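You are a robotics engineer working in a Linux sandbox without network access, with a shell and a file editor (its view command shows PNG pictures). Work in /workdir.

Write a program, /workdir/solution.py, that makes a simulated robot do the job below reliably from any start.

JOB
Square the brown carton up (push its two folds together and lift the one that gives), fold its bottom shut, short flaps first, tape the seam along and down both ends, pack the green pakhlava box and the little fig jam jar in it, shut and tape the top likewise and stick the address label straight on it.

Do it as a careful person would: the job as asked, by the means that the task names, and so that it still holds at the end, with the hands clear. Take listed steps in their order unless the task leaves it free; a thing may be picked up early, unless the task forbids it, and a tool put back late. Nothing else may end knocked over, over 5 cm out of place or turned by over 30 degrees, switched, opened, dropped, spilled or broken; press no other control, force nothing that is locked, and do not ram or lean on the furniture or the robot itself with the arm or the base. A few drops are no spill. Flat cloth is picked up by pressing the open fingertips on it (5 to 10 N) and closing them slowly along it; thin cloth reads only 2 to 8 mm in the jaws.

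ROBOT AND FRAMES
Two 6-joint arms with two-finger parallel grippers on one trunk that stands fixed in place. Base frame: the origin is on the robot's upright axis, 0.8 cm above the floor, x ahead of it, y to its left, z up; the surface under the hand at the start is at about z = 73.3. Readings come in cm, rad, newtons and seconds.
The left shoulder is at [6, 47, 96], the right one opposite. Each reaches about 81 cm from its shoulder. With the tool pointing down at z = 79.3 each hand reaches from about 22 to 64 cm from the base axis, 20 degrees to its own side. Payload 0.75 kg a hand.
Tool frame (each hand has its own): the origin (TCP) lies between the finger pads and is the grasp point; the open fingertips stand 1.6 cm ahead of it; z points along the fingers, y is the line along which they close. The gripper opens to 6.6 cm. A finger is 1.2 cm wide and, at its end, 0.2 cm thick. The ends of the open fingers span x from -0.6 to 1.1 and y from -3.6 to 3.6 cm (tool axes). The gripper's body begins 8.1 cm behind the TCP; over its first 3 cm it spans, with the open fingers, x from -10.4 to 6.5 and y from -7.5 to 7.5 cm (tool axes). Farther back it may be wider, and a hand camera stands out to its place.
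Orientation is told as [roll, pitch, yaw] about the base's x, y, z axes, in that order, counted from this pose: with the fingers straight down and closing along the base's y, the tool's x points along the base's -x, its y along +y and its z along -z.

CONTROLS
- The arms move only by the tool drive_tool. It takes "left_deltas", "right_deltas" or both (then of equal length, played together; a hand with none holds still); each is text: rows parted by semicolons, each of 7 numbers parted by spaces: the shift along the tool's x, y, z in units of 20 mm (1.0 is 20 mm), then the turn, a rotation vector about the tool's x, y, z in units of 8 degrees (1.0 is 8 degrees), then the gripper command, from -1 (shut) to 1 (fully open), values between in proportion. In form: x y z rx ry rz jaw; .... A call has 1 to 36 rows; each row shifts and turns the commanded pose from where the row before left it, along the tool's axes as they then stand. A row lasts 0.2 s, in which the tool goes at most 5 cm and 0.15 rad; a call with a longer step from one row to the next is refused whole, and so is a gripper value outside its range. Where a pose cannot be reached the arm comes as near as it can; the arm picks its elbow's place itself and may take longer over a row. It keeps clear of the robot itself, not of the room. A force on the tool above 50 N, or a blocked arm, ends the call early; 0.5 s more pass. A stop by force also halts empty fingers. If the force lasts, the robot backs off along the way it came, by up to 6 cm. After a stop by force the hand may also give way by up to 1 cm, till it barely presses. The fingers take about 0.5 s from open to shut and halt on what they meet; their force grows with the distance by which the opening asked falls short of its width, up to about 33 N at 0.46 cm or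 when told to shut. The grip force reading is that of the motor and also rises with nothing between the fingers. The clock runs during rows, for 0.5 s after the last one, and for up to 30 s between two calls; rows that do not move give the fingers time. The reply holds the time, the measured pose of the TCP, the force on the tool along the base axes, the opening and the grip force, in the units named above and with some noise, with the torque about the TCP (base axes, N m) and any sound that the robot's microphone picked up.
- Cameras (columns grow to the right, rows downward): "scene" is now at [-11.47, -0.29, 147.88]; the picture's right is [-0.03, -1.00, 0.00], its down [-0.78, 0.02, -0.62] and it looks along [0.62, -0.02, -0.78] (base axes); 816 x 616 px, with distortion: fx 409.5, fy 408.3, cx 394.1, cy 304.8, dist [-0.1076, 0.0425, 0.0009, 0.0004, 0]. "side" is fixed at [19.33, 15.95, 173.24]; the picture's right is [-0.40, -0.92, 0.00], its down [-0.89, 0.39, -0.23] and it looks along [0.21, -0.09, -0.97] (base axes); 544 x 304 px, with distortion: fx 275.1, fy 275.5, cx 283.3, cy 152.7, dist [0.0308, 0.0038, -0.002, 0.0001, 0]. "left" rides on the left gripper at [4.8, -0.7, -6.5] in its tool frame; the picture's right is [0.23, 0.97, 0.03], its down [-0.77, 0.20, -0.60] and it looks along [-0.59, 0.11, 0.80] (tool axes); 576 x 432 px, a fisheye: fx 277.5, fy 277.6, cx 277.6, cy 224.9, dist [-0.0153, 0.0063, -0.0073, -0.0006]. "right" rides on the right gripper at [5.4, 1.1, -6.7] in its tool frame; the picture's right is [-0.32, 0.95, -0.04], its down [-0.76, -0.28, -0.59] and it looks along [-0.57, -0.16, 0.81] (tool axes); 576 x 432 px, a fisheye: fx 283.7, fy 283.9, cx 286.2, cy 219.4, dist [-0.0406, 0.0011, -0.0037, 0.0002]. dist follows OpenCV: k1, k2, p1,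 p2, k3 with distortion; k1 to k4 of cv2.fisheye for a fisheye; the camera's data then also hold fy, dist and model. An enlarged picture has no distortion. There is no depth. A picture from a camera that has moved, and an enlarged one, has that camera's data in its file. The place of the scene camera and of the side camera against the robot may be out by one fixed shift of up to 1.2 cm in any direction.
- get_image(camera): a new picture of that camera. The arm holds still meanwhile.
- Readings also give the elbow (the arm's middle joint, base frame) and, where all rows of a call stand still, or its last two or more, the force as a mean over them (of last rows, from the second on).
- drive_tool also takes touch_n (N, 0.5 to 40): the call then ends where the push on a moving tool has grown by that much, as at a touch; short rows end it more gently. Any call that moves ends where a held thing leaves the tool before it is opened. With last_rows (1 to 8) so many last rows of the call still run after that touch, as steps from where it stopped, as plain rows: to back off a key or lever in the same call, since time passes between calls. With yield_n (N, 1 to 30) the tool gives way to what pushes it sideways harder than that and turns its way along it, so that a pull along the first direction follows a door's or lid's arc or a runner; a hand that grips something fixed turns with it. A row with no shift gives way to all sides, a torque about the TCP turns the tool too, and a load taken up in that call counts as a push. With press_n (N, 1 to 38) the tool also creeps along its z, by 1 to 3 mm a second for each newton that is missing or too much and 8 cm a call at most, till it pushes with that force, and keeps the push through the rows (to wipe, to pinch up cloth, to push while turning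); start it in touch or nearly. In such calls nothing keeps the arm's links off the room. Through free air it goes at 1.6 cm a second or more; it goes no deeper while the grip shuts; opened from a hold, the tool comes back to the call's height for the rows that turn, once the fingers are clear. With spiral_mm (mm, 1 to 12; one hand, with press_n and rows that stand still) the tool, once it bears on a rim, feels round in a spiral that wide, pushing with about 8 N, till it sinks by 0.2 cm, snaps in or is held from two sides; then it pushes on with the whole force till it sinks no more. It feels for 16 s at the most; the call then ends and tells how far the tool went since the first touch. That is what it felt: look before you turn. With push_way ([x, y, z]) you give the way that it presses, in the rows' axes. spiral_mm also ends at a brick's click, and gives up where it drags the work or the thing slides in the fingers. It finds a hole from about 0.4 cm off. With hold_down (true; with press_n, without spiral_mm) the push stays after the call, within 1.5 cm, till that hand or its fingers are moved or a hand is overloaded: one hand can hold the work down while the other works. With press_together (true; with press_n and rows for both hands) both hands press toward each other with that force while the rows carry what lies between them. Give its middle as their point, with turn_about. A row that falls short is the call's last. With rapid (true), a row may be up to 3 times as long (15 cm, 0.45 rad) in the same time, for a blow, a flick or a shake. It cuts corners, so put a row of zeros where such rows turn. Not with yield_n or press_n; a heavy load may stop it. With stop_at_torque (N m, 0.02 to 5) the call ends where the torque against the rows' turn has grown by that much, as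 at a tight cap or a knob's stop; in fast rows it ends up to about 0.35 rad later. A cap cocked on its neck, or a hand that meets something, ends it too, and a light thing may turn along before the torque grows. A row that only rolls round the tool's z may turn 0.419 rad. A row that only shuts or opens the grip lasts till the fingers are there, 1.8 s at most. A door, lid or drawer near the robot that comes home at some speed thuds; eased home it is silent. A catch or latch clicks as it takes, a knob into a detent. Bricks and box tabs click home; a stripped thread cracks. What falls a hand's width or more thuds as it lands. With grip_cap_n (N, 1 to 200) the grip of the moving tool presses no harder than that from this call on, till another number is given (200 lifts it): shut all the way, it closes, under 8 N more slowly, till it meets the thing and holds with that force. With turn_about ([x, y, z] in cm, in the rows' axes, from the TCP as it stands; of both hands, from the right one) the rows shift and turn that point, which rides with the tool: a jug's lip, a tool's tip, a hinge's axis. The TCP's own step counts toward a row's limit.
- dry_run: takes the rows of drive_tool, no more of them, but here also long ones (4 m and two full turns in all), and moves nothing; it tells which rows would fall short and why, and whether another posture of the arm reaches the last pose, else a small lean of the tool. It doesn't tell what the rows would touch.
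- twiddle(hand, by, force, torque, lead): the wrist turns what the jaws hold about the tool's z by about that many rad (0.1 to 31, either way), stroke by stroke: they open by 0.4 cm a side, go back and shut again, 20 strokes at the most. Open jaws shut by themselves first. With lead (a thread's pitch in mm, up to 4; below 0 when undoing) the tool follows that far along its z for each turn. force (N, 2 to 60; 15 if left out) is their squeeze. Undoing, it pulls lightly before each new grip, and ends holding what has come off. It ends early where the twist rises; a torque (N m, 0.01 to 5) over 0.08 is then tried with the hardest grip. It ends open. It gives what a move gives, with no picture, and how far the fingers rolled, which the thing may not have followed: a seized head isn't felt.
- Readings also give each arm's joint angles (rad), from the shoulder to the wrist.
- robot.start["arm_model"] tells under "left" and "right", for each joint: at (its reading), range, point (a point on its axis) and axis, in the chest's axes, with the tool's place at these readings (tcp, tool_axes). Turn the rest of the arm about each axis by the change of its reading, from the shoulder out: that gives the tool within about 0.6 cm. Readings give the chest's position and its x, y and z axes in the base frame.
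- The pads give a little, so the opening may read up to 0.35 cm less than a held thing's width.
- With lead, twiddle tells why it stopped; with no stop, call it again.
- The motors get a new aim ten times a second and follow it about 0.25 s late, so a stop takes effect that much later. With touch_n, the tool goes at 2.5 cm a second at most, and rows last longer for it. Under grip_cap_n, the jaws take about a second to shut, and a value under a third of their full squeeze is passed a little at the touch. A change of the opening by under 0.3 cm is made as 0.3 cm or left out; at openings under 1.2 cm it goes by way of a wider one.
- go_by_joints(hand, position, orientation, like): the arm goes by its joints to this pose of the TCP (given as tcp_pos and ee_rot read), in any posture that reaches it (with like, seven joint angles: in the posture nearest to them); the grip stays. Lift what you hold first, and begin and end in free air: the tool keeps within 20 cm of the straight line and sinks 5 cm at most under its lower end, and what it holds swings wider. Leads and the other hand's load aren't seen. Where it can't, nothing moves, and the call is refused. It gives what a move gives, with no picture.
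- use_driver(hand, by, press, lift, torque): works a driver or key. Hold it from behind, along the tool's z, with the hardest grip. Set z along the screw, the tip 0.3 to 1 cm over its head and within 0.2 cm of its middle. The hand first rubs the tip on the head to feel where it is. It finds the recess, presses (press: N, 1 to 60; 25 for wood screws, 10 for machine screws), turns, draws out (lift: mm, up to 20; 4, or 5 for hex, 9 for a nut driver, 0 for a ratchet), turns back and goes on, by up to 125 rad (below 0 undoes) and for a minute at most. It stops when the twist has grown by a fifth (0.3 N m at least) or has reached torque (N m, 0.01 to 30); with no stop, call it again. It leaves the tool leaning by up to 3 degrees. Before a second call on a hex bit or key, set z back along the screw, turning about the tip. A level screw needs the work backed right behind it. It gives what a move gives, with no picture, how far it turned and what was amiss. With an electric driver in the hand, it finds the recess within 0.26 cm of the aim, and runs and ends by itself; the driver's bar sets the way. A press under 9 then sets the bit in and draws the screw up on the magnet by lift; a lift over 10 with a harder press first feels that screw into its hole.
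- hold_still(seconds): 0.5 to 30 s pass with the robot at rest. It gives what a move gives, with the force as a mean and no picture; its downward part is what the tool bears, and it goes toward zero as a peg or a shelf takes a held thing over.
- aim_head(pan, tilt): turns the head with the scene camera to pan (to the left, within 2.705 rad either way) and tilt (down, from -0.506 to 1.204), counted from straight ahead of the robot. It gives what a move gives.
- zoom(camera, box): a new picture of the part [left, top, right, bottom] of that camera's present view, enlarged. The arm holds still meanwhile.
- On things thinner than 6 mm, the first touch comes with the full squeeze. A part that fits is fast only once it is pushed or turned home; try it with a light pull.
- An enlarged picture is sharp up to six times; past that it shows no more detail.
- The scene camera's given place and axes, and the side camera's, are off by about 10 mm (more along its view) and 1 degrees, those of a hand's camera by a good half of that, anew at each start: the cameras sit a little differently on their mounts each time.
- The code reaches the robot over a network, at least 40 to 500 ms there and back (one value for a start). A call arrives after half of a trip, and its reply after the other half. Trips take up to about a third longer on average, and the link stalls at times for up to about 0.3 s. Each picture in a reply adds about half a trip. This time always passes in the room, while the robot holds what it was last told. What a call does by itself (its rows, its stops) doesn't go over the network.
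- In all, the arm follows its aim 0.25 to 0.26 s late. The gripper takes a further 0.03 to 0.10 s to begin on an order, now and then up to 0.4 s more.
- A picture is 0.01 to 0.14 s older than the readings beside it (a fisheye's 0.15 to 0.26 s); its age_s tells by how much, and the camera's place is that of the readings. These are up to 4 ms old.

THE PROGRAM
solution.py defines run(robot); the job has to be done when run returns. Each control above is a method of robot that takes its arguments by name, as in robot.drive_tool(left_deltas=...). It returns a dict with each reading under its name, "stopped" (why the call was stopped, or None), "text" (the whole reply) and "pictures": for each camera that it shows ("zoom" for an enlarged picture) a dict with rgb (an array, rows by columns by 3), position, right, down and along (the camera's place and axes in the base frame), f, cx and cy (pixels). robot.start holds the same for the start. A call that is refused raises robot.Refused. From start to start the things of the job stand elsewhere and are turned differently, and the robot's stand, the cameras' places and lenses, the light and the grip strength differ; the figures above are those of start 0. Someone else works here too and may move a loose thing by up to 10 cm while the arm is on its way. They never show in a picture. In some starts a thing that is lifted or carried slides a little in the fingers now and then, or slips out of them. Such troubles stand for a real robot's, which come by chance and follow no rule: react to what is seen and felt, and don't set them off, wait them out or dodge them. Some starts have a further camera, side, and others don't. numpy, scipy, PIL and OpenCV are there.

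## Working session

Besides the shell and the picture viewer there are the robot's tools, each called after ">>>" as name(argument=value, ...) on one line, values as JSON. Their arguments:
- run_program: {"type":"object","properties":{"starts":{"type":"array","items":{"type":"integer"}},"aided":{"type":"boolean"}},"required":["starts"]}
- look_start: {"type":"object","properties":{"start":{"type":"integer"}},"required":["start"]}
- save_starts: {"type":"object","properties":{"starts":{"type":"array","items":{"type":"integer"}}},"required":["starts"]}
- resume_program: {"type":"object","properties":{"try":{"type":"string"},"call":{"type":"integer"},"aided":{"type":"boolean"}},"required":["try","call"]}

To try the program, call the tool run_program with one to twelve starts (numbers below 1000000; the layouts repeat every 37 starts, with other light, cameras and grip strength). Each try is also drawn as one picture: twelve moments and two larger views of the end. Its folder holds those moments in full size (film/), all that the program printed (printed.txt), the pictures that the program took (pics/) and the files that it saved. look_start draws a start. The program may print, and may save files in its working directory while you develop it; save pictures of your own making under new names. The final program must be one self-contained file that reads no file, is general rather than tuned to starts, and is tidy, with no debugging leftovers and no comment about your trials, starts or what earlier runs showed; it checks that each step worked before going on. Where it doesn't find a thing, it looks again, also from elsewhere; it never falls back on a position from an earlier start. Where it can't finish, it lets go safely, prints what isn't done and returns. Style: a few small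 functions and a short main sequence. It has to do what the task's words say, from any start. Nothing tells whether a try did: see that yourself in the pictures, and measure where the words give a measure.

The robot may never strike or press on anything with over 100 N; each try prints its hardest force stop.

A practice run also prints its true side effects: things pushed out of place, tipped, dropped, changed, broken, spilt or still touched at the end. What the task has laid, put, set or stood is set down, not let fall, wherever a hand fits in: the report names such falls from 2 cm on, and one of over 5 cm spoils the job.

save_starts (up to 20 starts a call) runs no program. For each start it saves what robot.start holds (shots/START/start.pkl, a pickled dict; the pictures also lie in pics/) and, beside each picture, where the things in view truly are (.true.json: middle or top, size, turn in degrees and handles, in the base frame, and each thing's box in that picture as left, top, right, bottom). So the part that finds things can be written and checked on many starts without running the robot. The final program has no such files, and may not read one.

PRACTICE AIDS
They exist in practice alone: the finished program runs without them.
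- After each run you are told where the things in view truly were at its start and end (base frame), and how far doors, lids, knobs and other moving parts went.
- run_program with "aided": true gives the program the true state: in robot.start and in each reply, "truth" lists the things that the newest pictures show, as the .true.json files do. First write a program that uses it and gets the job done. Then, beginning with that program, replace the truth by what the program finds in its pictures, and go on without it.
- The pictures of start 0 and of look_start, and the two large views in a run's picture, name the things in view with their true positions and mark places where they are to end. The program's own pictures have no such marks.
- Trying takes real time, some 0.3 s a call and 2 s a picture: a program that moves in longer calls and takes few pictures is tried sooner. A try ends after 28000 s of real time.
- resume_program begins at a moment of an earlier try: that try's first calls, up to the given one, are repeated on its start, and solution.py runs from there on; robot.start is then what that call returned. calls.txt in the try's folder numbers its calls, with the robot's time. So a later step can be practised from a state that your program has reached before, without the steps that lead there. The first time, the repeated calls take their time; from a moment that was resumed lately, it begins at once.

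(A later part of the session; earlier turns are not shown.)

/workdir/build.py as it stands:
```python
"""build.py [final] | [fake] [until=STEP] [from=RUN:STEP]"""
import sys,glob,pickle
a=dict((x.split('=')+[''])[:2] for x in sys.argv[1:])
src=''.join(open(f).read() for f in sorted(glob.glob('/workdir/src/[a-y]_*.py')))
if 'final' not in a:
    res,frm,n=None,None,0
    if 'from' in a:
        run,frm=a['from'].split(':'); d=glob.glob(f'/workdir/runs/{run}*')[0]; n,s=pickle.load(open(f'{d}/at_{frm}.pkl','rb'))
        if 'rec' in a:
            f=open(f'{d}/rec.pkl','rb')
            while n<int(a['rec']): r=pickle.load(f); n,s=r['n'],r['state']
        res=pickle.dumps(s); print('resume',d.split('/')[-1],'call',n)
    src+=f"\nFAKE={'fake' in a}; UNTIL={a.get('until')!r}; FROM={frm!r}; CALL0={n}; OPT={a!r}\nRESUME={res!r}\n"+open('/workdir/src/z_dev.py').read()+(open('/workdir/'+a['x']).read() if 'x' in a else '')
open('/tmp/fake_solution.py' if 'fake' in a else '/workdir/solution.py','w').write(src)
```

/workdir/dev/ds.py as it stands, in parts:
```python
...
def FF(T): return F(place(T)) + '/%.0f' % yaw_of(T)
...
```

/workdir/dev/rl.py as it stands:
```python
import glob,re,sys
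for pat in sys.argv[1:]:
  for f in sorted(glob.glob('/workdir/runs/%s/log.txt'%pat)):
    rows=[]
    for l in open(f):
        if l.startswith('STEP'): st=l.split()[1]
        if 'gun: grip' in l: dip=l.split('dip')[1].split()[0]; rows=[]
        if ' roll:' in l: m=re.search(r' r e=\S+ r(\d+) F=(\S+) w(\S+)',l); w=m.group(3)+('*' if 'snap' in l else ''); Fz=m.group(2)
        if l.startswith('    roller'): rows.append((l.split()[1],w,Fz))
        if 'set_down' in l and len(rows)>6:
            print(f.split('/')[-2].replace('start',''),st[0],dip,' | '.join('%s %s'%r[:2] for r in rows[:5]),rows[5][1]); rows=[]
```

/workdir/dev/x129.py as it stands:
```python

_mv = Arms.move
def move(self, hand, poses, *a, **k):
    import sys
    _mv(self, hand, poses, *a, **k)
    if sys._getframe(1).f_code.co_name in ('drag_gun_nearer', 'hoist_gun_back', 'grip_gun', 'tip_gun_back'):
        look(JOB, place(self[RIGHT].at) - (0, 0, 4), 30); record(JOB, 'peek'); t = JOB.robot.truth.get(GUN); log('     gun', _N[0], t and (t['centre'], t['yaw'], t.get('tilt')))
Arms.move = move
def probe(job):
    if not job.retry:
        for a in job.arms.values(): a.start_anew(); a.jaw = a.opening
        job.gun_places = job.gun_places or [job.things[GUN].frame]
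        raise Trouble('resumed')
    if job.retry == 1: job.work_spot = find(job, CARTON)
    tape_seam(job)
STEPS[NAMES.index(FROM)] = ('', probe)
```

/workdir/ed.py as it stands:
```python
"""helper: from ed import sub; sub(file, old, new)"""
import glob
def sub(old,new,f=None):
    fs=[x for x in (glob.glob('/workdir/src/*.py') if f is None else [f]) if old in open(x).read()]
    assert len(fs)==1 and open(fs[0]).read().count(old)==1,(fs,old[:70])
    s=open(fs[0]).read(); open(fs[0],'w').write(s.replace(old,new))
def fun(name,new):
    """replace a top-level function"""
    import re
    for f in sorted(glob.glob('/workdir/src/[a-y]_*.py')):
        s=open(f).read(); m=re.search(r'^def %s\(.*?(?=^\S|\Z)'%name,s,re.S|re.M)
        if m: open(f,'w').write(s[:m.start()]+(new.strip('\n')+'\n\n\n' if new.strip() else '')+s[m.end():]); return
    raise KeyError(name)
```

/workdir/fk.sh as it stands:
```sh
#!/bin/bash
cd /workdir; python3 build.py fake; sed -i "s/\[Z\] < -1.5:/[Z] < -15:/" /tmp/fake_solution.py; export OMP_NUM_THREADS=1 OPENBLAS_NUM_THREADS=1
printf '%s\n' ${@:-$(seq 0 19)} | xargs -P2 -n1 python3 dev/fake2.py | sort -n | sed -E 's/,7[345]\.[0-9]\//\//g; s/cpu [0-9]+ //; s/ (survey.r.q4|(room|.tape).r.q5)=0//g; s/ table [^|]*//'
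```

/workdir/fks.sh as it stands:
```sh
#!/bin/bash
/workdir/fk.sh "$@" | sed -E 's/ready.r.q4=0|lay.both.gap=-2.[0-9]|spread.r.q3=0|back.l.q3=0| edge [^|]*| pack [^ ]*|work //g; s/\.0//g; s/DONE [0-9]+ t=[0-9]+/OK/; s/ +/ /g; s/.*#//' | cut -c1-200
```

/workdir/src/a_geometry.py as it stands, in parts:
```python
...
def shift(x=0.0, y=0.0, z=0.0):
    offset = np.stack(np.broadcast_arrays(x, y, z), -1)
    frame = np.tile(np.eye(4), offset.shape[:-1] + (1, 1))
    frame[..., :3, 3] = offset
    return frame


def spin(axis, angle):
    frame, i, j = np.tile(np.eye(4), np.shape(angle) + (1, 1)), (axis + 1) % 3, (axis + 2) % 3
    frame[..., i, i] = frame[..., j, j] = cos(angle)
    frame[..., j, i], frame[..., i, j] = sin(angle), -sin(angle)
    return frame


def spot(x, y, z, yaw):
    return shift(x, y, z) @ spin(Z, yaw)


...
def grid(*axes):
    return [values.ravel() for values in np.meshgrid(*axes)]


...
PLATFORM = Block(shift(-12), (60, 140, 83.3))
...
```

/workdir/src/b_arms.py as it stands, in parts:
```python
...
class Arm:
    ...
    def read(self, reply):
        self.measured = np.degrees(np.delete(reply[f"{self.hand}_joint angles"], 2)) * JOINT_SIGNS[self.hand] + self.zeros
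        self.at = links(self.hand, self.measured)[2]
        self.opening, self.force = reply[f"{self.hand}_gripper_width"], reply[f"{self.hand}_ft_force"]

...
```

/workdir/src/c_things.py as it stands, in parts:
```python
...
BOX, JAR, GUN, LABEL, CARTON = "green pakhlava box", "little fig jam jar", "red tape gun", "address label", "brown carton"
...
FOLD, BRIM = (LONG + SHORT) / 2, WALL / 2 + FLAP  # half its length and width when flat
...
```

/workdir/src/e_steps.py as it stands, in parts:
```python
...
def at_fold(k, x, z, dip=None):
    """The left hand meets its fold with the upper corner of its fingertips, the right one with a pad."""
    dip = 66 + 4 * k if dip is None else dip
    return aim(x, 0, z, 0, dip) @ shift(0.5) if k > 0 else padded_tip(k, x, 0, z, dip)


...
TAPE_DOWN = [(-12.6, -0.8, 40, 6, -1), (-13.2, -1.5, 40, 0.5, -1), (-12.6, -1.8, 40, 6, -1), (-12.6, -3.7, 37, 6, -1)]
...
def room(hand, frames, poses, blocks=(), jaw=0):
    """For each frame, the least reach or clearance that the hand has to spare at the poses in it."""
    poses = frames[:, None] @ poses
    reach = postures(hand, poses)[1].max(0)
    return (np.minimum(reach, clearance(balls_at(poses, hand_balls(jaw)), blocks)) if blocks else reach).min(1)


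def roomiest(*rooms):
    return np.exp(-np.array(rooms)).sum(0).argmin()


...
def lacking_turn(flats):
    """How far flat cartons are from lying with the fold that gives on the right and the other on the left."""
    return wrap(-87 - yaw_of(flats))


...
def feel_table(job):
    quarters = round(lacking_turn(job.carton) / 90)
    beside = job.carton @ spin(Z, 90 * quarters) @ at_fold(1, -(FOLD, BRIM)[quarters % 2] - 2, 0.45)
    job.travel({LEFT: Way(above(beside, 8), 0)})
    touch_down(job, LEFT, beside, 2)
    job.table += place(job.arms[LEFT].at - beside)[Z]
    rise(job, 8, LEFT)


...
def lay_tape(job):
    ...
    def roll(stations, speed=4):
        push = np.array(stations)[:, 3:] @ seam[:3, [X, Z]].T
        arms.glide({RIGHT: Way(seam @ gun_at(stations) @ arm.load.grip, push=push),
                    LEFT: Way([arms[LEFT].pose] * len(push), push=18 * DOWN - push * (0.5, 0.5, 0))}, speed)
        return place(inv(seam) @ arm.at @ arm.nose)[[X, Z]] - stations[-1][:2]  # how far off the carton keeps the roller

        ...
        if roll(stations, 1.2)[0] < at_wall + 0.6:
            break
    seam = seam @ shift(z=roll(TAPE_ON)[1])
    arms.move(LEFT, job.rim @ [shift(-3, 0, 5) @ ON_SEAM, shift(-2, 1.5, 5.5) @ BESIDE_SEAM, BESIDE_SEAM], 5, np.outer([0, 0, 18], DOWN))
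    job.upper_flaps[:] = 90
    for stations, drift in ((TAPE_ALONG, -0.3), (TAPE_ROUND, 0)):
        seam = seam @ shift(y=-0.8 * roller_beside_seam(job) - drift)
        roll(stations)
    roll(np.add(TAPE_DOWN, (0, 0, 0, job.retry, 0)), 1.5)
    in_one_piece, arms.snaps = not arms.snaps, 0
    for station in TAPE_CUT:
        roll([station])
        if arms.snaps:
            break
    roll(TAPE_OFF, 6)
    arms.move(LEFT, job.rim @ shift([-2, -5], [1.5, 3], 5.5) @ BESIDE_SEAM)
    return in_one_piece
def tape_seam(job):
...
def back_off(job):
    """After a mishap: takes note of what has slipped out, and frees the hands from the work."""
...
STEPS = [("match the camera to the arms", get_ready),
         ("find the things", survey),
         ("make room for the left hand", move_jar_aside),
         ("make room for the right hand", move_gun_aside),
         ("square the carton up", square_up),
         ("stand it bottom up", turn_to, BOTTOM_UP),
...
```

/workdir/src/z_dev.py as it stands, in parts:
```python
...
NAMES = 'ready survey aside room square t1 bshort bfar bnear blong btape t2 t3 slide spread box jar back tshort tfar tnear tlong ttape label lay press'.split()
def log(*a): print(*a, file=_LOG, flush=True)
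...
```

```bash
cd /workdir && cat > dev/x131.py <<'EOF'

def probe(job):
    for job.retry in (0, 2, 3):
        try: tape_seam(job); log('PASS OK')
        except Trouble as e: log('PASS', e); back_off(job)
STEPS[NAMES.index(FROM)] = ('', probe)
EOF
python3 build.py from=130_start33:ttape rec=382 until=label x=dev/x131.py
```

```text
resume 130_start33 call 382
```

>>> resume_program(try="130_start33", call=395, aided=true)

```text
start 33: the program ran to its end; ended at 1389 s after 108 calls; force stops 2, the hardest at 71 N; side effects: none; picture: runs/131_start33/film.png
truly, at the start (base frame, cm): brown carton middle [42.9, -4.2, 74.6], turned -80.0 degrees; green pakhlava box middle [40.0, 28.1, 76.1], turned 33.0 degrees; brown carton inside top [38.5, -5.0, 82.3], turned -80.0 degrees; little fig jam jar middle [37.7, 17.0, 77.1], turned -106.0 degrees; address label middle [56.5, 21.3, 82.0], turned -88.0 degrees; brown carton front bottom flap middle [34.2, -5.8, 74.6], turned to 0.0 degrees (shut 90.0, open 0.0); brown carton left bottom flap middle [33.9, -2.2, 75.3], turned to 0.0 degrees (shut 90.0, open 0.0); brown carton back bottom flap middle [36.9, -20.5, 75.6], turned to 0.0 degrees (shut 90.0, open 0.0); brown carton left wall middle [42.3, -0.7, 75.3], turned to 2.0 degrees (shut 90.0, open 0.0); brown carton back wall middle [45.6, -18.9, 75.6], turned to 178.0 degrees (shut 90.0, open 0.0); brown carton left top flap middle [50.6, 0.8, 75.3], turned to 0.0 degrees (shut 90.0, open 0.0); brown carton front top flap middle [51.6, -2.6, 74.6], turned to 0.0 degrees (shut 90.0, open 0.0); brown carton back top flap middle [54.3, -17.3, 75.6], turned to 0.0 degrees (shut 90.0, open 0.0); label feeder middle [59.1, 21.3,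 78.2], turned -88.0 degrees
truly, at the end (base frame, cm): brown carton middle [48.8, -8.3, 79.7], turned -52.0 degrees; address label middle [56.5, 21.3, 82.0], turned -88.0 degrees; brown carton right wall middle [49.7, -21.8, 79.7], turned to 90.0 degrees (shut 90.0, open 0.0); brown carton right top flap middle [47.3, -18.8, 84.4], turned to 90.0 degrees (shut 90.0, open 0.0); red tape gun middle [55.7, -45.3, 77.4], turned 12.0 degrees; brown carton back top flap middle [39.7, -15.4, 84.8], turned to 90.2 degrees (shut 90.0, open 0.0); brown carton back wall middle [36.7, -17.7, 79.7], turned to 90.0 degrees (shut 90.0, open 0.0); brown carton front top flap middle [45.8, -10.6, 84.8], turned to 90.3 degrees (shut 90.0, open 0.0); brown carton left top flap middle [38.2, -7.2, 84.4], turned to 90.0 degrees (shut 90.0, open 0.0); brown carton left wall middle [35.9, -4.2, 79.7], turned to 90.0 degrees (shut 90.0, open 0.0); label feeder middle [59.1, 21.3, 78.2], turned -88.0 degrees
truly, parts that move: brown carton front bottom flap turns from 90 (shut) to 0 (open) degrees: 0 at the start, 0 to 0 on the way, 0 at the end; brown carton left bottom flap turns from 90 (shut) to 0 (open) degrees: 0 at the start, 0 to 89.7 on the way, 89.7 at the end; brown carton back bottom flap turns from 90 (shut) to 0 (open) degrees: 0 at the start, 0 to 0 on the way, 0 at the end; brown carton left wall turns from 90 (shut) to 0 (open) degrees: 2 at the start, 2 to 90 on the way, 90 at the end; brown carton back wall turns from 90 (shut) to 0 (open) degrees: 178 at the start, 90 to 178 on the way, 90 at the end; brown carton left top flap turns from 90 (shut) to 0 (open) degrees: 0 at the start, 0 to 90.1 on the way, 90 at the end; brown carton front top flap turns from 90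 (shut) to 0 (open) degrees: 0 at the start, 0 to 90.4 on the way, 90.3 at the end; brown carton back top flap turns from 90 (shut) to 0 (open) degrees: 0 at the start, 0 to 90.3 on the way, 90.2 at the end
```

```bash
cd /workdir && sed -i 's/rows\[:5\]),rows\[5\]\[1\]/rows[:6]),*[r[1] for r in rows[6:]]/' dev/rl.py; python3 dev/rl.py '131*'; grep "PASS\|False\|DONE\|FAILED" runs/131*/log.txt
```

```text
131_33 t 67 12.3,0.9,-4.2 2.2 | 10.4,1.3,-0.9 2.3 | 7.5,1.0,1.6 2.2 | 2.8,1.2,1.6 2.2 | -9.8,-0.4,-0.2 2.3 | -12.4,0.3,-0.6 2.2 2.2 2.2 2.2 2.2 2.2* 2.2
131_33 t 73 12.4,-0.9,-4.0 2.2 | 10.8,-0.6,-0.8 2.3 | 7.7,-1.0,1.6 2.2 | 3.0,-0.9,1.4 2.2 | -9.6,-0.6,-0.6 2.4 | -11.9,0.4,-0.9 2.2 2.2 2.2 2.3* 2.3
PASS something slipped out of the fingers
  TAPE -11 0.00 -0,-0,-0 False
PASS the tape does not run down both ends
PASS OK
DONE 489 t=1387
```

```bash
cd /workdir && sed -n '1,/TAPE -11/p' runs/131_start33/log.txt | grep -v " d -\?0.0,-\?0.0,-\?0.0/-\?0 \|settle:\|rise:" | cut -c1-230 | head -80
```

```text
STEP ttape 383 t=1063
  384 SEE carton s q1.49 42.8,-13.6,74.6/-57 d -0.1,0.0,0.0/-0 v 90 err 0.4,0.2/-0.2 tb=52 tf=52 tl=87 tr=87 wl=89 wr=89
  . 385 travel:409 l e=0.1,0.1,-1.2 r1 F=4,-6,1 w6.6 r e=8.1,-2.0,0.3 r10 F=10,1,-2 w0.0
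PASS something slipped out of the fingers
RETRY something slipped out of the fingers
  388 SEE carton s q1.57 42.8,-13.7,74.6/-57 d 0.1,0.0,0.0/0 v 90 err 0.5,0.1/0.2 tb=52 tf=52 tl=87 tr=87 wl=89 wr=89
  389 SEE gun s q0.23 34.4,-40.4,74.6/7 d -22.0,8.9,0.0/-5 v 100,100 err -8.8,6.2/39.6 
  389 SEE gun s q0.37 45.9,-53.4,74.6/144 d -13.2,-6.1,0.0/133 v 100,100 err 2.7,-6.8/-3.1 
  389 SEE gun s q1.52 43.5,-46.5,74.6/146 d -14.2,1.1,0.0/135 v 100,100 err 0.3,0.1/-0.7 
  rooms hoist_gun_back 14 0.7,7.0
  . 390 travel:409 r e=12.2,-1.6,-0.0 r10 F=-18,3,-1 w6.6
  . 393 grip_gun:1408 r e=-0.1,-0.0,-0.0 r0 F=0,0,2 w6.6
  . 394 grip:439 r e=-0.1,-0.1,-0.0 r0 F=1,-0,2 w2.2
  . 395 hoist_gun_back:1430 r e=0.1,-0.0,-0.4 r1 F=2,-1,-9 w2.2
  . 396 travel:409 r e=-0.0,-0.1,-0.2 r1 F=-10,-0,-9 w2.2
  . 397 hoist_gun_back:1432 r e=0.1,-0.1,-0.0 r1 F=1,-1,2 w2.2
  . 398 hoist_gun_back:1432 r e=0.3,-0.3,0.5 r1 F=-1,-2,7 w2.2
  . 399 grip:439 r e=0.0,-0.2,0.1 r0 F=2,-0,2 w5.5
  401 SEE gun s q1.23 57.6,-44.9,74.6/12 d 1.7,-0.2,0.0/1 v 100,100 err 0.3,0.2/-0.5 
  401 SEE gun s q0.71 57.0,-43.3,74.6/23 d 1.4,1.6,0.0/12 v 100,100 err -0.3,1.8/10.6 
  401 SEE gun s q0.88 58.9,-48.6,74.6/15 d 2.3,-4.0,0.0/4 v 100,100 err 1.6,-3.5/2.8 
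  . 403 travel:409 r e=0.1,-0.0,-0.0 r0 F=-8,0,1 w5.5
  . 405 grip_gun:1408 r e=0.2,0.0,-0.1 r0 F=-7,0,3 w5.5
  . 406 grip:439 r e=0.4,0.1,-0.1 r0 F=-9,0,3 w2.2
  . 407 travel:409 r e=0.0,0.1,-0.3 r1 F=9,-1,-9 w2.2
  . 409 travel:409 l e=0.2,0.2,-1.1 r1 F=-4,8,1 w6.6 r e=0.2,0.1,-0.1 r1 F=2,-0,-9 w2.2
  . 410 travel:409 l e=0.2,0.2,-1.1 r1 F=-5,9,2 w6.6 r e=0.2,0.1,0.1 r1 F=2,0,-10 w2.2
  413 SEE carton s q1.50 42.8,-13.7,74.6/-57 d -0.1,-0.0,0.0/-0 v 90 err 0.4,0.1/0.1 tb=52 tf=52 tl=87 tr=87 wl=89 wr=89
  gun: grip -3.0,-1.8,1.1 dip 66 true 0.2,-0.1,0.5
  . 415 travel:409 l e=0.1,-0.1,-1.0 r1 F=6,-11,-3 w6.6 r e=0.2,-0.0,0.1 r1 F=3,-2,-8 w2.2
  gun: grip -3.1,-1.8,0.5 dip 67 true 0.1,-0.1,-0.1
  . 417 travel:409 l e=0.1,-0.1,-1.0 r1 F=6,-11,-2 w6.6 r e=0.1,-0.1,0.1 r1 F=-7,-5,-2 w2.2
  . 418 lay_tape:1535 l e=-0.4,0.7,-0.0 r2 F=-7,10,34 w6.4
  . 419 roll:1522 l e=-0.3,0.8,-0.0 r2 F=-12,16,36 w6.4 r e=-0.0,0.1,-0.1 r1 F=12,-1,-8 w2.2
    roller 12.3,0.9,-4.2 q 18,8,120,-48,-21,42
  . 420 roll:1522 l e=-0.4,0.7,-0.0 r2 F=-13,21,34 w6.4 r e=-0.4,1.3,0.1 r3 F=6,-3,-11 w2.3 heard: rip
    roller 10.4,1.3,-0.9 q 19,5,118,-59,-18,56
  . 421 roll:1522 l e=-0.3,0.7,-0.0 r2 F=-6,8,31 w6.4 r e=-0.7,1.1,0.1 r5 F=2,3,4 w2.2 heard: rip
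    roller 7.5,1.0,1.6 q 27,0,117,-51,-7,49
  . 422 roll:1522 l e=-0.3,0.7,-0.0 r2 F=-6,7,31 w6.4 r e=-0.1,0.6,0.4 r2 F=-4,-6,6 w2.2 heard: rip, rip, rip
    roller 2.8,1.2,1.6 q 47,2,115,79,-18,-85
  . 423 lay_tape:1544 l e=0.2,0.8,-0.4 r1 F=-15,20,24 w5.2
  . 425 roll:1522 l e=0.2,0.7,-0.4 r1 F=-14,19,24 w5.2 r e=-0.8,0.8,-0.9 r5 F=-1,-10,2 w2.3 heard: rip, rip, rip, rip
    roller -9.8,-0.4,-0.2 q 82,32,87,92,-62,-117
  . 427 roll:1522 l e=0.2,0.6,-0.3 r1 F=-5,8,22 w5.2 r e=0.6,-0.5,0.1 r2 F=-0,20,-8 w2.2 heard: rip, rip
    roller -12.4,0.3,-0.6 q 87,52,64,91,-74,-135
  . 428 roll:1522 l e=0.2,0.6,-0.5 r2 F=-2,3,19 w5.2 r e=-0.1,0.0,1.9 r4 F=-5,20,-2 w2.2
    roller -12.3,0.5,-0.6 q 87,52,66,89,-74,-135
  . 429 roll:1522 l e=0.2,0.6,-0.5 r2 F=-4,6,22 w5.2 r e=-0.9,0.4,2.3 r5 F=-4,14,4 w2.2
    roller -12.6,0.4,-0.5 q 83,34,83,92,-62,-116
  . 430 roll:1522 l e=0.2,0.6,-0.4 r2 F=4,0,21 w5.3 r e=-0.9,0.4,2.7 r5 F=-5,14,6 w2.2
    roller -12.6,0.7,-0.3 q 81,28,89,91,-57,-108
  . 431 roll:1522 l e=0.3,0.5,-0.5 r2 F=4,2,22 w5.3 r e=-0.5,0.3,3.3 r5 F=-5,13,9 w2.2
    roller -12.2,1.2,0.1 q 77,22,95,90,-52,-101
  . 432 roll:1522 l e=0.3,0.6,-0.4 r1 F=1,7,22 w5.3 r e=-0.2,0.2,-0.2 r1 F=-1,-7,-5 w2.2 heard: snap
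    roller -22.8,0.2,-1.8 q 80,26,86,101,-48,-95
  . 433 roll:1522 l e=0.3,0.6,-0.4 r1 F=-0,6,22 w5.3 r e=-0.1,-0.0,-0.2 r1 F=6,10,-3 w2.2
    roller -0.6,0.2,8.1 q 57,-0,105,108,-31,-119
  . 434 lay_tape:1556 l e=0.1,-0.0,-0.1 r0 F=11,-8,-4 w5.0
  . 435 travel:409 r e=0.1,0.0,0.0 r1 F=-10,-0,-4 w2.2
  . 436 travel:409 r e=-0.1,0.0,-0.1 r0 F=-10,1,-3 w2.2
  . 437 set_down:1485 r e=0.1,-0.1,0.2 r1 F=0,0,2 w2.2
  . 438 grip:439 r e=-0.0,-0.1,-0.1 r0 F=-4,-0,2 w5.0
  440 SEE gun s q1.23 56.0,-45.1,74.6/12 d 0.1,-0.1,0.0/1 v 100,100 err 0.2,0.2/-0.4 
  . 441 travel:409 l e=0.2,0.1,-0.2 r0 F=6,-3,2 w5.0
  442 SEE carton s q1.69 43.0,-13.2,74.6/-54 d -0.3,0.4,0.0/3 v 90 err 0.4,0.0/-0.2 tb=90 tf=90 tl=90 tr=90 wl=89 wr=89
  . 444 travel:409 r e=-0.1,-0.0,0.1 r1 F=-7,1,4 w6.6
  TAPE -10 0.29 7,-16,-53 True
  TAPE 10 0.29 5,-18,-56 True
  TAPE -11 0.22 15,7,6 True
```

```bash
cd /workdir && grep -c "stopped in" runs/131_start33/log.txt; python3 - <<'EOF'
import glob,re
R=[]
for f in sorted(glob.glob('/workdir/runs/12[589]_*/log.txt')+glob.glob('/workdir/runs/13*/log.txt')):
    rows=[]
    for l in open(f):
        if l.startswith('STEP'): st=l.split()[1]
        if 'gun: grip' in l: dip=l.split('dip')[1].split()[0]; rows=[]
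        if ' roll:' in l: m=re.search(r' r e=\S+ r(\d+) F=(\S+) w(\S+)',l); w=m.group(2)+('*' if 'snap' in l else '')
        if l.startswith('    roller'): rows.append((l.split()[1],w))
        if 'set_down' in l and len(rows)>7:
            R.append((float(rows[6][0].split(',')[2]),f.split('/')[-2],st[0],dip,' | '.join('%s F%s'%r for r in rows[3:8]))); rows=[]
R.sort(reverse=True); print(len(R))
for r in R[:8]+R[-2:]: print(*r[1:])
EOF
```

```text
0
44
131_start33 t 67 2.8,1.2,1.6 F-4,-6,6 | -9.8,-0.4,-0.2 F-1,-10,2 | -12.4,0.3,-0.6 F-0,20,-8 | -12.3,0.5,-0.6 F-5,20,-2 | -12.6,0.4,-0.5 F-4,14,4
130_start33 t 73 3.1,-0.5,1.6 F6,2,7 | -9.7,-0.1,-0.3 F-0,-8,2 | -12.1,0.5,-0.5 F-1,11,-6 | -12.0,0.8,-0.7 F-8,10,6 | -12.1,1.1,-0.5 F-5,11,1
131_start33 t 73 3.0,-0.9,1.4 F-2,-6,7 | -9.6,-0.6,-0.6 F-1,-8,3 | -11.9,0.4,-0.9 F0,17,-10 | -11.6,0.2,-3.0 F-5,14,-6 | -11.4,0.2,-3.5 F-1,15,-9
125_start79 t 52 3.3,0.7,1.7 F-2,-6,6 | -9.5,0.0,0.7 F-0,-12,2 | -12.8,-0.4,-0.5 F-2,4,-2 | -12.6,-0.9,-3.1 F-4,-10,2 | -12.4,-0.9,-3.1 F-2,18,-6
129_start26 b 73 2.7,1.1,1.4 F0,-6,4 | -9.8,0.1,-0.5 F1,-9,2 | -12.1,0.7,-1.4 F-2,19,-10 | -11.7,0.6,-3.2 F-5,18,-6 | -11.5,0.5,-4.0 F-1,15,-7
128_start29 t 40 3.1,0.2,1.5 F-2,-7,3 | -9.5,0.2,0.2 F0,-15,0 | -12.4,0.0,-0.3 F-2,-1,-1 | -11.9,-0.2,-3.2 F-2,-3,1 | -11.4,-0.3,-3.5 F0,22,-6*
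128_start29 b 41 3.2,0.3,1.5 F-3,-6,3 | -9.9,-0.1,0.2 F-0,-6,1 | -13.0,-0.2,-0.3 F-3,-0,-0 | -12.3,-0.5,-3.2 F-3,-6,-0 | -11.4,-0.0,-3.5 F-0,8,-9*
125_start124 b 70 2.9,0.0,1.2 F-2,-3,6 | -9.3,-0.0,-0.1 F-0,-10,1 | -12.4,-0.0,-1.1 F-2,17,-7 | -12.3,-0.1,-3.2 F-5,6,2 | -11.9,-0.3,-3.6 F-2,16,-5
125_start79 b 68 2.7,0.2,1.2 F-3,-7,0 | -9.5,-1.1,-0.1 F1,-8,2 | -12.6,-1.4,-1.4 F-2,21,-7 | -12.4,-1.6,-4.1 F-4,5,0 | -12.1,-1.9,-4.1 F-3,15,-6
125_start83 t 74 3.5,0.0,1.3 F-1,-6,8 | -8.4,0.2,0.2 F-0,-9,6 | -11.9,0.0,-1.2 F0,19,-10 | -11.9,-0.0,-4.2 F-4,4,0 | -11.9,-0.1,-4.0 F-1,15,-9
```

```bash
cd /workdir && cat > /tmp/e.py <<'EOF'
from ed import *
sub('roll(np.add(TAPE_DOWN, (0, 0, 0, job.retry, 0)), 1.5)','roll(np.multiply(TAPE_DOWN, (1, 1, 1, 1 + job.retry / 6, 1)), 1.5)')
EOF
PYTHONPATH=. python3 /tmp/e.py; cp dev/x129.py dev/x132.py; cat >> dev/x132.py <<'EOF'
def probe2(job):
    for job.retry in (2, 3):
        try: tape_seam(job); log('PASS OK')
        except Trouble as e: log('PASS', e); back_off(job)
STEPS[NAMES.index('label')] = ('', probe2)
EOF
python3 build.py from=128_start33:ttape until=lay x=dev/x132.py
```

```text
resume 128_start33 call 331
```

>>> resume_program(try="126_start33", call=344, aided=true)

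```text
start 33: the program ran to its end; ended at 1442 s after 169 calls; force stops 0; side effects: none; picture: runs/132_start33/film.png
truly, at the start (base frame, cm): brown carton middle [42.9, -4.2, 74.6], turned -80.0 degrees; green pakhlava box middle [40.0, 28.1, 76.1], turned 33.0 degrees; brown carton inside top [38.5, -5.0, 82.3], turned -80.0 degrees; little fig jam jar middle [37.7, 17.0, 77.1], turned -106.0 degrees; address label middle [56.5, 21.3, 82.0], turned -88.0 degrees; brown carton front bottom flap middle [34.2, -5.8, 74.6], turned to 0.0 degrees (shut 90.0, open 0.0); brown carton left bottom flap middle [33.9, -2.2, 75.3], turned to 0.0 degrees (shut 90.0, open 0.0); brown carton back bottom flap middle [36.9, -20.5, 75.6], turned to 0.0 degrees (shut 90.0, open 0.0); brown carton left wall middle [42.3, -0.7, 75.3], turned to 2.0 degrees (shut 90.0, open 0.0); brown carton back wall middle [45.6, -18.9, 75.6], turned to 178.0 degrees (shut 90.0, open 0.0); brown carton left top flap middle [50.6, 0.8, 75.3], turned to 0.0 degrees (shut 90.0, open 0.0); brown carton front top flap middle [51.6, -2.6, 74.6], turned to 0.0 degrees (shut 90.0, open 0.0); brown carton back top flap middle [54.3, -17.3, 75.6], turned to 0.0 degrees (shut 90.0, open 0.0); label feeder middle [59.1, 21.3, 78.2], turned -88.0 degrees
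truly, at the end (base frame, cm): brown carton middle [49.0, -7.8, 79.7], turned -50.0 degrees; address label middle [56.5, 21.3, 82.0], turned -88.0 degrees; brown carton right wall middle [50.3, -21.3, 79.7], turned to 90.0 degrees (shut 90.0, open 0.0); brown carton right top flap middle [47.9, -18.4, 84.4], turned to 90.0 degrees (shut 90.0, open 0.0); red tape gun middle [55.9, -45.4, 77.4], turned 13.0 degrees; brown carton back top flap middle [40.1, -15.2, 84.8], turned to 90.2 degrees (shut 90.0, open 0.0); brown carton back wall middle [37.2, -17.7, 79.7], turned to 90.0 degrees (shut 90.0, open 0.0); brown carton front top flap middle [46.1, -10.3, 84.8], turned to 90.3 degrees (shut 90.0, open 0.0); brown carton left top flap middle [38.3, -7.1, 84.4], turned to 90.0 degrees (shut 90.0, open 0.0); brown carton left wall middle [35.9, -4.2, 79.7], turned to 90.0 degrees (shut 90.0, open 0.0); label feeder middle [59.1, 21.3, 78.2], turned -88.0 degrees
truly, parts that move: brown carton front bottom flap turns from 90 (shut) to 0 (open) degrees: 0 at the start, 0 to 0 on the way, 0 at the end; brown carton left bottom flap turns from 90 (shut) to 0 (open) degrees: 0 at the start, 0 to 89.7 on the way, 89.7 at the end; brown carton back bottom flap turns from 90 (shut) to 0 (open) degrees: 0 at the start, 0 to 0 on the way, 0 at the end; brown carton left wall turns from 90 (shut) to 0 (open) degrees: 2 at the start, 2 to 90 on the way, 90 at the end; brown carton back wall turns from 90 (shut) to 0 (open) degrees: 178 at the start, 90 to 178 on the way, 90 at the end; brown carton left top flap turns from 90 (shut) to 0 (open) degrees: 0 at the start, 0 to 90 on the way, 90 at the end; brown carton front top flap turns from 90 (shut) to 0 (open) degrees: 0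 at the start, 0 to 90.3 on the way, 90.3 at the end; brown carton back top flap turns from 90 (shut) to 0 (open) degrees: 0 at the start, 0 to 90.3 on the way, 90.2 at the end
```

```bash
cd /workdir && python3 dev/rl.py '132*'; grep "PASS\|False\|DONE\|FAILED\|RETRY" runs/132*/log.txt
```

```text
132_33 t 73 12.2,0.0,-3.9 2.2 | 10.7,0.4,-0.7 2.3 | 7.8,-0.4,1.5 2.2 | 2.7,-0.0,1.5 2.2 | -9.8,-0.6,-0.2 2.3 | -12.6,0.0,-0.6 2.2 2.2 2.2 2.3* 2.3
132_33 l 73 12.4,0.8,-4.1 2.2 | 11.0,1.2,-0.9 2.3 | 10.8,-0.4,0.2 2.3 | 8.0,1.1,1.7 2.2 | 3.1,1.1,1.7 2.2 | -9.7,-0.6,-0.2 2.3 2.2 2.2 2.2 2.3* 2.3
132_33 l 73 12.4,-0.8,-4.2 2.2 | 10.8,-0.4,-0.9 2.3 | 7.5,-0.8,1.6 2.2 | 3.0,-0.7,1.5 2.2 | -9.6,-0.5,-0.4 2.4 | -12.1,0.4,-0.8 2.2 2.3 2.3 2.3* 2.3
RETRY resumed
PASS OK
PASS OK
DONE 499 t=1441
```

```bash
cd /workdir && grep -v '^  \. ' /tmp/fake/208/log.txt | head -5 | cut -c1-200; sed -n 1,30p dev/fake2.py | cut -c1-260; ls runs | grep -o "start[0-9]*" | sed 's/start//' | sort -n | uniq | tr '\n' ' '
```

```text
STEP ready 0 t=0
CAL cam 0.00,0.00,0.00,0.00,0.00,0.00 0.00,0.00,0.00,0.00,0.00,0.00 0.00,0.00,0.00,0.00,0.00,0.00
STEP survey 33 t=42
RETRY the work is out of the left hand's reach
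RETRY the work is out of the left hand's reach
"""python3 dev/fake2.py START...: kinematic stand-in for /tmp/fake_solution.py"""
import sys,os,pickle,json,runpy,time,numpy as np
from scipy.spatial.transform import Rotation as Rot
GUNS=json.load(open('/workdir/dev/guns.json'))
class Fake:
    class Refused(Exception): pass
    def __init__(s,n,M):
        seed=int(n); n=seed%20 if seed>=100 else seed
        s.M=M; s.start=pickle.load(open(f'/workdir/shots/{n}/start.pkl','rb')); T={}
        for c in('left','right','side','scene'): T.update({x['name']:x for x in json.load(open(f'/workdir/shots/{n}/pics/000_{c}.true.json'))['things']})
        g=GUNS[str(n)]; T['red tape gun']=dict(name='red tape gun',centre=g[:2]+[77],yaw=g[2],tilt=0,size=[30.7,12.5,5.8])
        if seed>=100:
            g=np.random.default_rng(seed); names=['green pakhlava box','little fig jam jar','address label','brown carton','red tape gun']
            mean=np.mean([T[k]['centre'][:2] for k in names],0); d=np.array([44,5])+g.uniform(-1,1,2)*(6,8)-mean
            for k in names: T[k]['centre']=[*(T[k]['centre'][:2]+d+g.uniform(-1,1,2)),T[k]['centre'][2]]
            c=T['brown carton']; a0=np.radians(c['yaw']); c['yaw']=g.uniform(-110,-55) if seed<200 else g.uniform(-50,230); a1=np.radians(c['yaw']); c['centre'][0]+=7.5*(np.cos(a0)-np.cos(a1)); c['centre'][1]+=7.5*(np.sin(a0)-np.sin(a1)); T['red tape gun']['ya
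            print(seed,*['%.0f,%.0f/%.0f'%(*T[k]['centre'][:2],T[k]['yaw']) for k in names],end=' # ')
        s.truth=list(T.values()); s.r={**s.start,'text':'heard: rip'}; s.A={h:M['Arm'](h,s.start) for h in('left','right')}
    def put(s,h):
        M=s.M;a=s.A[h]
        s.r.update({h+'_tcp_pos':list(a.sent[:3,3]),h+'_ee_rot':list(Rot.from_matrix((a.sent@M['spin'](1,180))[:3,:3]).as_euler('xyz')),h+'_joint angles':list(np.insert(np.radians(a.joints)*M['JOINT_SIGNS'][h],2,0))})
    def drive_tool(s,left_deltas=None,right_deltas=None,grip_cap_n=None):
        M=s.M
        for h,d in(('left',left_deltas),('right',right_deltas)):
            if not d: continue
            b=s.arms[h]; a=s.A[h]; a.sent=b.pose@M['shift'](z=-1.6); a.joints=b.joints; s.put(h); rows=d.split(';')
            if max(np.linalg.norm(np.array(r.split(),float)[3:6])*8 for r in rows[-1:])>8.45: M['log']('CLIPPED ROW')
            s.r[h+'_gripper_width']=max(b.jaw,{6:5.5,20:4.5}.get(grip_cap_n,2.2 if h=='right' or b.load.mass else 0))
        s.r['clock']+=.2*len(rows)+.8
        return dict(s.r)
0 1 2 3 4 5 6 7 8 9 10 11 12 13 14 15 16 17 18 19 20 21 22 23 24 25 26 27 28 29 30 31 32 33 34 35 38 39 40 41 42 44 45 47 49 50 52 54 56 57 58 59 60 61 62 74 75 76 78 79 80 81 82 83 84 85 87 88 89 90 92 95 96 112 114 116 119 123 124 127 134 148 149 150 151 152 154 155 156 160 164 166 167 
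```

```bash
cd /workdir && cat > /tmp/e.py <<'EOF'
from ed import *
sub('''    quarters = round(lacking_turn(job.carton) / 90)
    beside = job.carton @ spin(Z, 90 * quarters) @ at_fold(1, -(FOLD, BRIM)[quarters % 2] - 2, 0.45)
''','''    """Touches it beside the flat carton, at the edge that lies best for the left hand."""
    edges = job.carton @ spin(Z, [0, 90, 180, 270]) @ shift([-FOLD, -BRIM] * 2)
    poses = edges @ at_fold(1, -2, 0.45)
    beside = poses[roomiest(room(LEFT, poses, shift(), [PLATFORM]), -abs(lacking_turn(edges)) / 25)]
''')
EOF
PYTHONPATH=. python3 /tmp/e.py; ./fks.sh $(seq 0 19) $(seq 26 35) 208 210 211 212 | cut -c1-110; for n in $(seq 0 19) $(seq 26 35) 208; do grep -h -m1 "rooms feel" /tmp/fake/$n/log.txt | awk -v n=$n '{printf "%s:%s:%s ", n,$3,$4}'; done
```

```text
0 43,-14/-59| 43,-14/-59| OK 
1 43,-16/-59| 43,-14/-59| OK 
2 41.5,-12/-56| 41.5,-12/-56| OK bshort.r.q2=0 
3 43,-14/-59| 43,-14/-59| OK 
4 43,-14/-59| 43,-14/-59| OK jar.l.addre=0.1 
5 40,-12/-56| 40,-12/-56| OK square.l.q5=0 jar.l.q3=0 
6 43,-14/-59| 43,-14/-59| OK 
7 43,-14/-59| 43,-14/-59| OK 
8 40,-10/-53| 40,-10/-53| OK bshort.r.q2=0 blong.r.q2=0 
9 43,-14/-59| 43,-14/-59| OK 
10 40,-12/-56| 40,-12/-56| OK box.l.littl=0.2 
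11 43,-14/-59| 43,-14/-59| OK square.l.q1=0 
12 40,-12/-56| 40,-12/-56| OK jar.l.q3=0 
13 43,-14/-59| 43,-14/-59| OK 
14 40,-14/-59| 40,-14/-59| OK 
15 44.5,-14/-59| 44.5,-14/-59| OK bshort.r.q2=0 blong.r.q2=0 lay.l.q1=0 
16 37,-12/-53| 40,-14/-59| OK 
17 40,-12/-56| 40,-12/-56| OK 
18 43,-14/-59| 43,-14/-59| OK 
19 43,-14/-59| 43,-14/-59| OK jar.l.q3=0 
26 40,-10/-53| 40,-10/-53| OK square.l.q5=0 bshort.r.q2=0 
27 43,-14/-59| 43,-14/-59| OK 
28 40,-12/-56| 40,-12/-56| OK 
29 40,-14/-56| 40,-14/-56| OK square.l.q1=0 btape.r.body=-1.7 ttape.r.body=-1.7 
30 43,-14/-59| 43,-14/-59| OK survey.l.q2=0 survey.l.q1=0 bshort.r.q2=0 
31 43,-14/-59| 43,-14/-59| OK jar.l.q3=0 
32 43,-14/-59| 43,-14/-59| OK survey.l.q2=0 survey.l.q1=0 
33 41.5,-12/-56| 41.5,-12/-56| OK room.r.q3=0 bshort.r.q2=0 
34 40,-12/-53| 40,-12/-53| OK t1.r.q4=0 
35 40,-12/-53| 40,-12/-53| OK 
 208 43,-14/-59| 43,-14/-59| OK 
 210 41.5,-12/-56| 41.5,-12/-56| OK square.l.q1=0 bshort.r.q2=0 
 211 44.5,-14/-59| 44.5,-14/-59| OK square.l.littl=0.1 bshort.r.q2=0 blong.r.q2=0 box.l.littl=0.2 lay.l.q1=0 
 212 41.5,-14/-56| 41.5,-14/-56| OK t1.r.q4=0 
0:0:8.7,-0.3 1:0:8.8,-1.2 2:0:12.3,-0.5 3:0:8.5,-0.6 4:0:10.4,-0.4 5:0:3.6,-0.8 6:0:6.5,-0.3 7:0:12.1,-0.2 8:0:12.0,-0.0 9:0:4.0,-0.7 10:0:8.3,-0.7 11:0:0.3,-0.6 12:0:9.8,-0.6 13:0:4.2,-0.3 14:0:9.0,-0.0 15:0:7.3,-0.4 16:0:5.7,-0.0 17:0:11.6,-0.0 18:0:7.8,-0.2 19:0:6.5,-0.4 26:0:7.0,-0.9 27:1:1.6,-2.4 28:0:9.6,-0.1 29:0:1.4,-1.0 30:0:-8.6,-0.9 31:3:7.6,-0.2 32:0:-6.6,-0.1 33:0:11.5,-0.3 34:0:10.2,-0.4 35:0:8.1,-0.6 208:0:5.4,-2.0 
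```

```bash
cd /workdir && python3 - <<'EOF'
exec(open('dev/ds.py').read())
import json
for n in (21,27,30,32,11):
    try: T={x['name']:x for x in json.load(open(f'/workdir/shots/{n}/pics/000_scene.true.json'))['things']}
    except Exception as e: print(n,e); continue
    c=T[CARTON]; C=spot(*c['centre'][:2],74,c['yaw'])@shift(7.5)
    edges = C @ spin(Z, [0, 90, 180, 270]) @ shift([-FOLD, -BRIM] * 2)
    for dip in (70,60,50):
        poses = edges @ at_fold(1, -2, 0.45,dip)
        print(n,FF(C),dip,room(LEFT,poses,shift()),room(LEFT,poses,shift(),[PLATFORM]))
EOF
```

```text
21 [Errno 2] No such file or directory: '/workdir/shots/21/pics/000_scene.true.json'
27 43.7,-16.9,74.0/-118 70 [ -9.     1.45 -32.99 -34.91] [ -9.     1.45 -32.99 -34.91]
27 43.7,-16.9,74.0/-118 60 [ -9.73   3.26 -35.51 -38.04] [ -9.73   3.11 -35.51 -38.04]
27 43.7,-16.9,74.0/-118 50 [-10.71   3.87 -37.9  -40.94] [-10.71   1.96 -37.9  -40.94]
30 45.1,-18.5,74.0/-109 70 [ -9.02  -9.03 -37.73 -35.36] [ -9.02  -9.03 -37.73 -35.36]
30 45.1,-18.5,74.0/-109 60 [ -9.79  -3.56 -40.49 -38.3 ] [ -9.79  -3.56 -40.49 -38.3 ]
30 45.1,-18.5,74.0/-109 50 [ -8.16  -2.06 -43.07 -41.04] [ -8.16  -2.06 -43.07 -41.04]
32 49.3,-23.1,74.0/-90 70 [ -6.87 -14.2  -48.24 -36.98] [ -6.87 -14.2  -48.24 -36.98]
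32 49.3,-23.1,74.0/-90 60 [ -1.8  -13.35 -51.38 -39.36] [ -1.8  -13.35 -51.38 -39.36]
32 49.3,-23.1,74.0/-90 50 [ -0.32 -12.79 -54.28 -41.62] [ -0.32 -12.79 -54.28 -41.62]
11 44.9,-16.4,74.0/-101 70 [  0.79  -9.03 -37.85 -31.88] [  0.79  -9.03 -37.85 -31.88]
11 44.9,-16.4,74.0/-101 60 [  1.77  -6.32 -40.79 -34.64] [  1.77  -6.32 -40.79 -34.64]
11 44.9,-16.4,74.0/-101 50 [  1.77  -4.58 -43.53 -37.23] [  1.77  -4.58 -43.53 -37.23]
```

```bash
cd /workdir && cat > /tmp/e.py <<'EOF'
from ed import *
sub('''    """Touches it beside the flat carton, at the edge that lies best for the left hand."""
    edges = job.carton @ spin(Z, [0, 90, 180, 270]) @ shift([-FOLD, -BRIM] * 2)
    poses = edges @ at_fold(1, -2, 0.45)
    beside = poses[roomiest(room(LEFT, poses, shift(), [PLATFORM]), -abs(lacking_turn(edges)) / 25)]
''','''    """Touches it beside the flat carton, at the left fold if the left hand has room there."""
    edge, along = grid(range(0, 360, 90), (-10, 0, 10))
    edges = job.carton @ spin(Z, edge) @ shift(-np.where(edge % 180, BRIM, FOLD), along)
    pose, blocks = at_fold(1, -2, 0.45), [PLATFORM, *job.blocks(*job.things)]
    beside = edges[roomiest(room(LEFT, edges, pose, blocks), -abs(lacking_turn(edges)) / 25 - abs(along) / 10)] @ pose
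''')
EOF
PYTHONPATH=. python3 /tmp/e.py; ./fks.sh 0 1 5 9 11 13 16 27 29 30 31 32 208 | cut -c1-110; for n in 0 1 5 9 11 13 16 27 29 30 31 32 208; do grep -h -m1 "rooms feel" /tmp/fake/$n/log.txt | awk -v n=$n '{printf "%s:%s:%s ", n,$3,$4}'; done; python3 build.py; cp -r src src_132
```

```text
0 43,-14/-59| 43,-14/-59| OK 
1 43,-16/-59| 43,-14/-59| OK 
5 40,-12/-56| 40,-12/-56| OK square.l.q5=0 jar.l.q3=0 
9 43,-14/-59| 43,-14/-59| OK 
11 43,-14/-59| 43,-14/-59| OK square.l.q1=0 
13 43,-14/-59| 43,-14/-59| OK 
16 37,-12/-53| 40,-14/-59| OK 
27 43,-14/-59| 43,-14/-59| OK 
29 40,-14/-56| 40,-14/-56| OK square.l.q1=0 btape.r.body=-1.7 ttape.r.body=-1.7 
30 43,-14/-59| 43,-14/-59| OK bshort.r.q2=0 
31 43,-14/-59| 43,-14/-59| OK jar.l.q3=0 
32 43,-14/-59| 43,-14/-59| OK 
 208 43,-14/-59| 43,-14/-59| OK 
0:4:3.8,-0.3 1:4:1.5,-1.2 5:4:3.6,-0.8 9:4:4.0,-0.7 11:4:0.3,-0.6 13:4:2.4,-0.3 16:4:2.2,-0.0 27:0:1.2,-2.2 29:4:1.4,-1.0 30:0:2.6,-1.9 31:7:7.6,-0.2 32:0:4.8,-1.1 208:4:5.4,-2.0 
```

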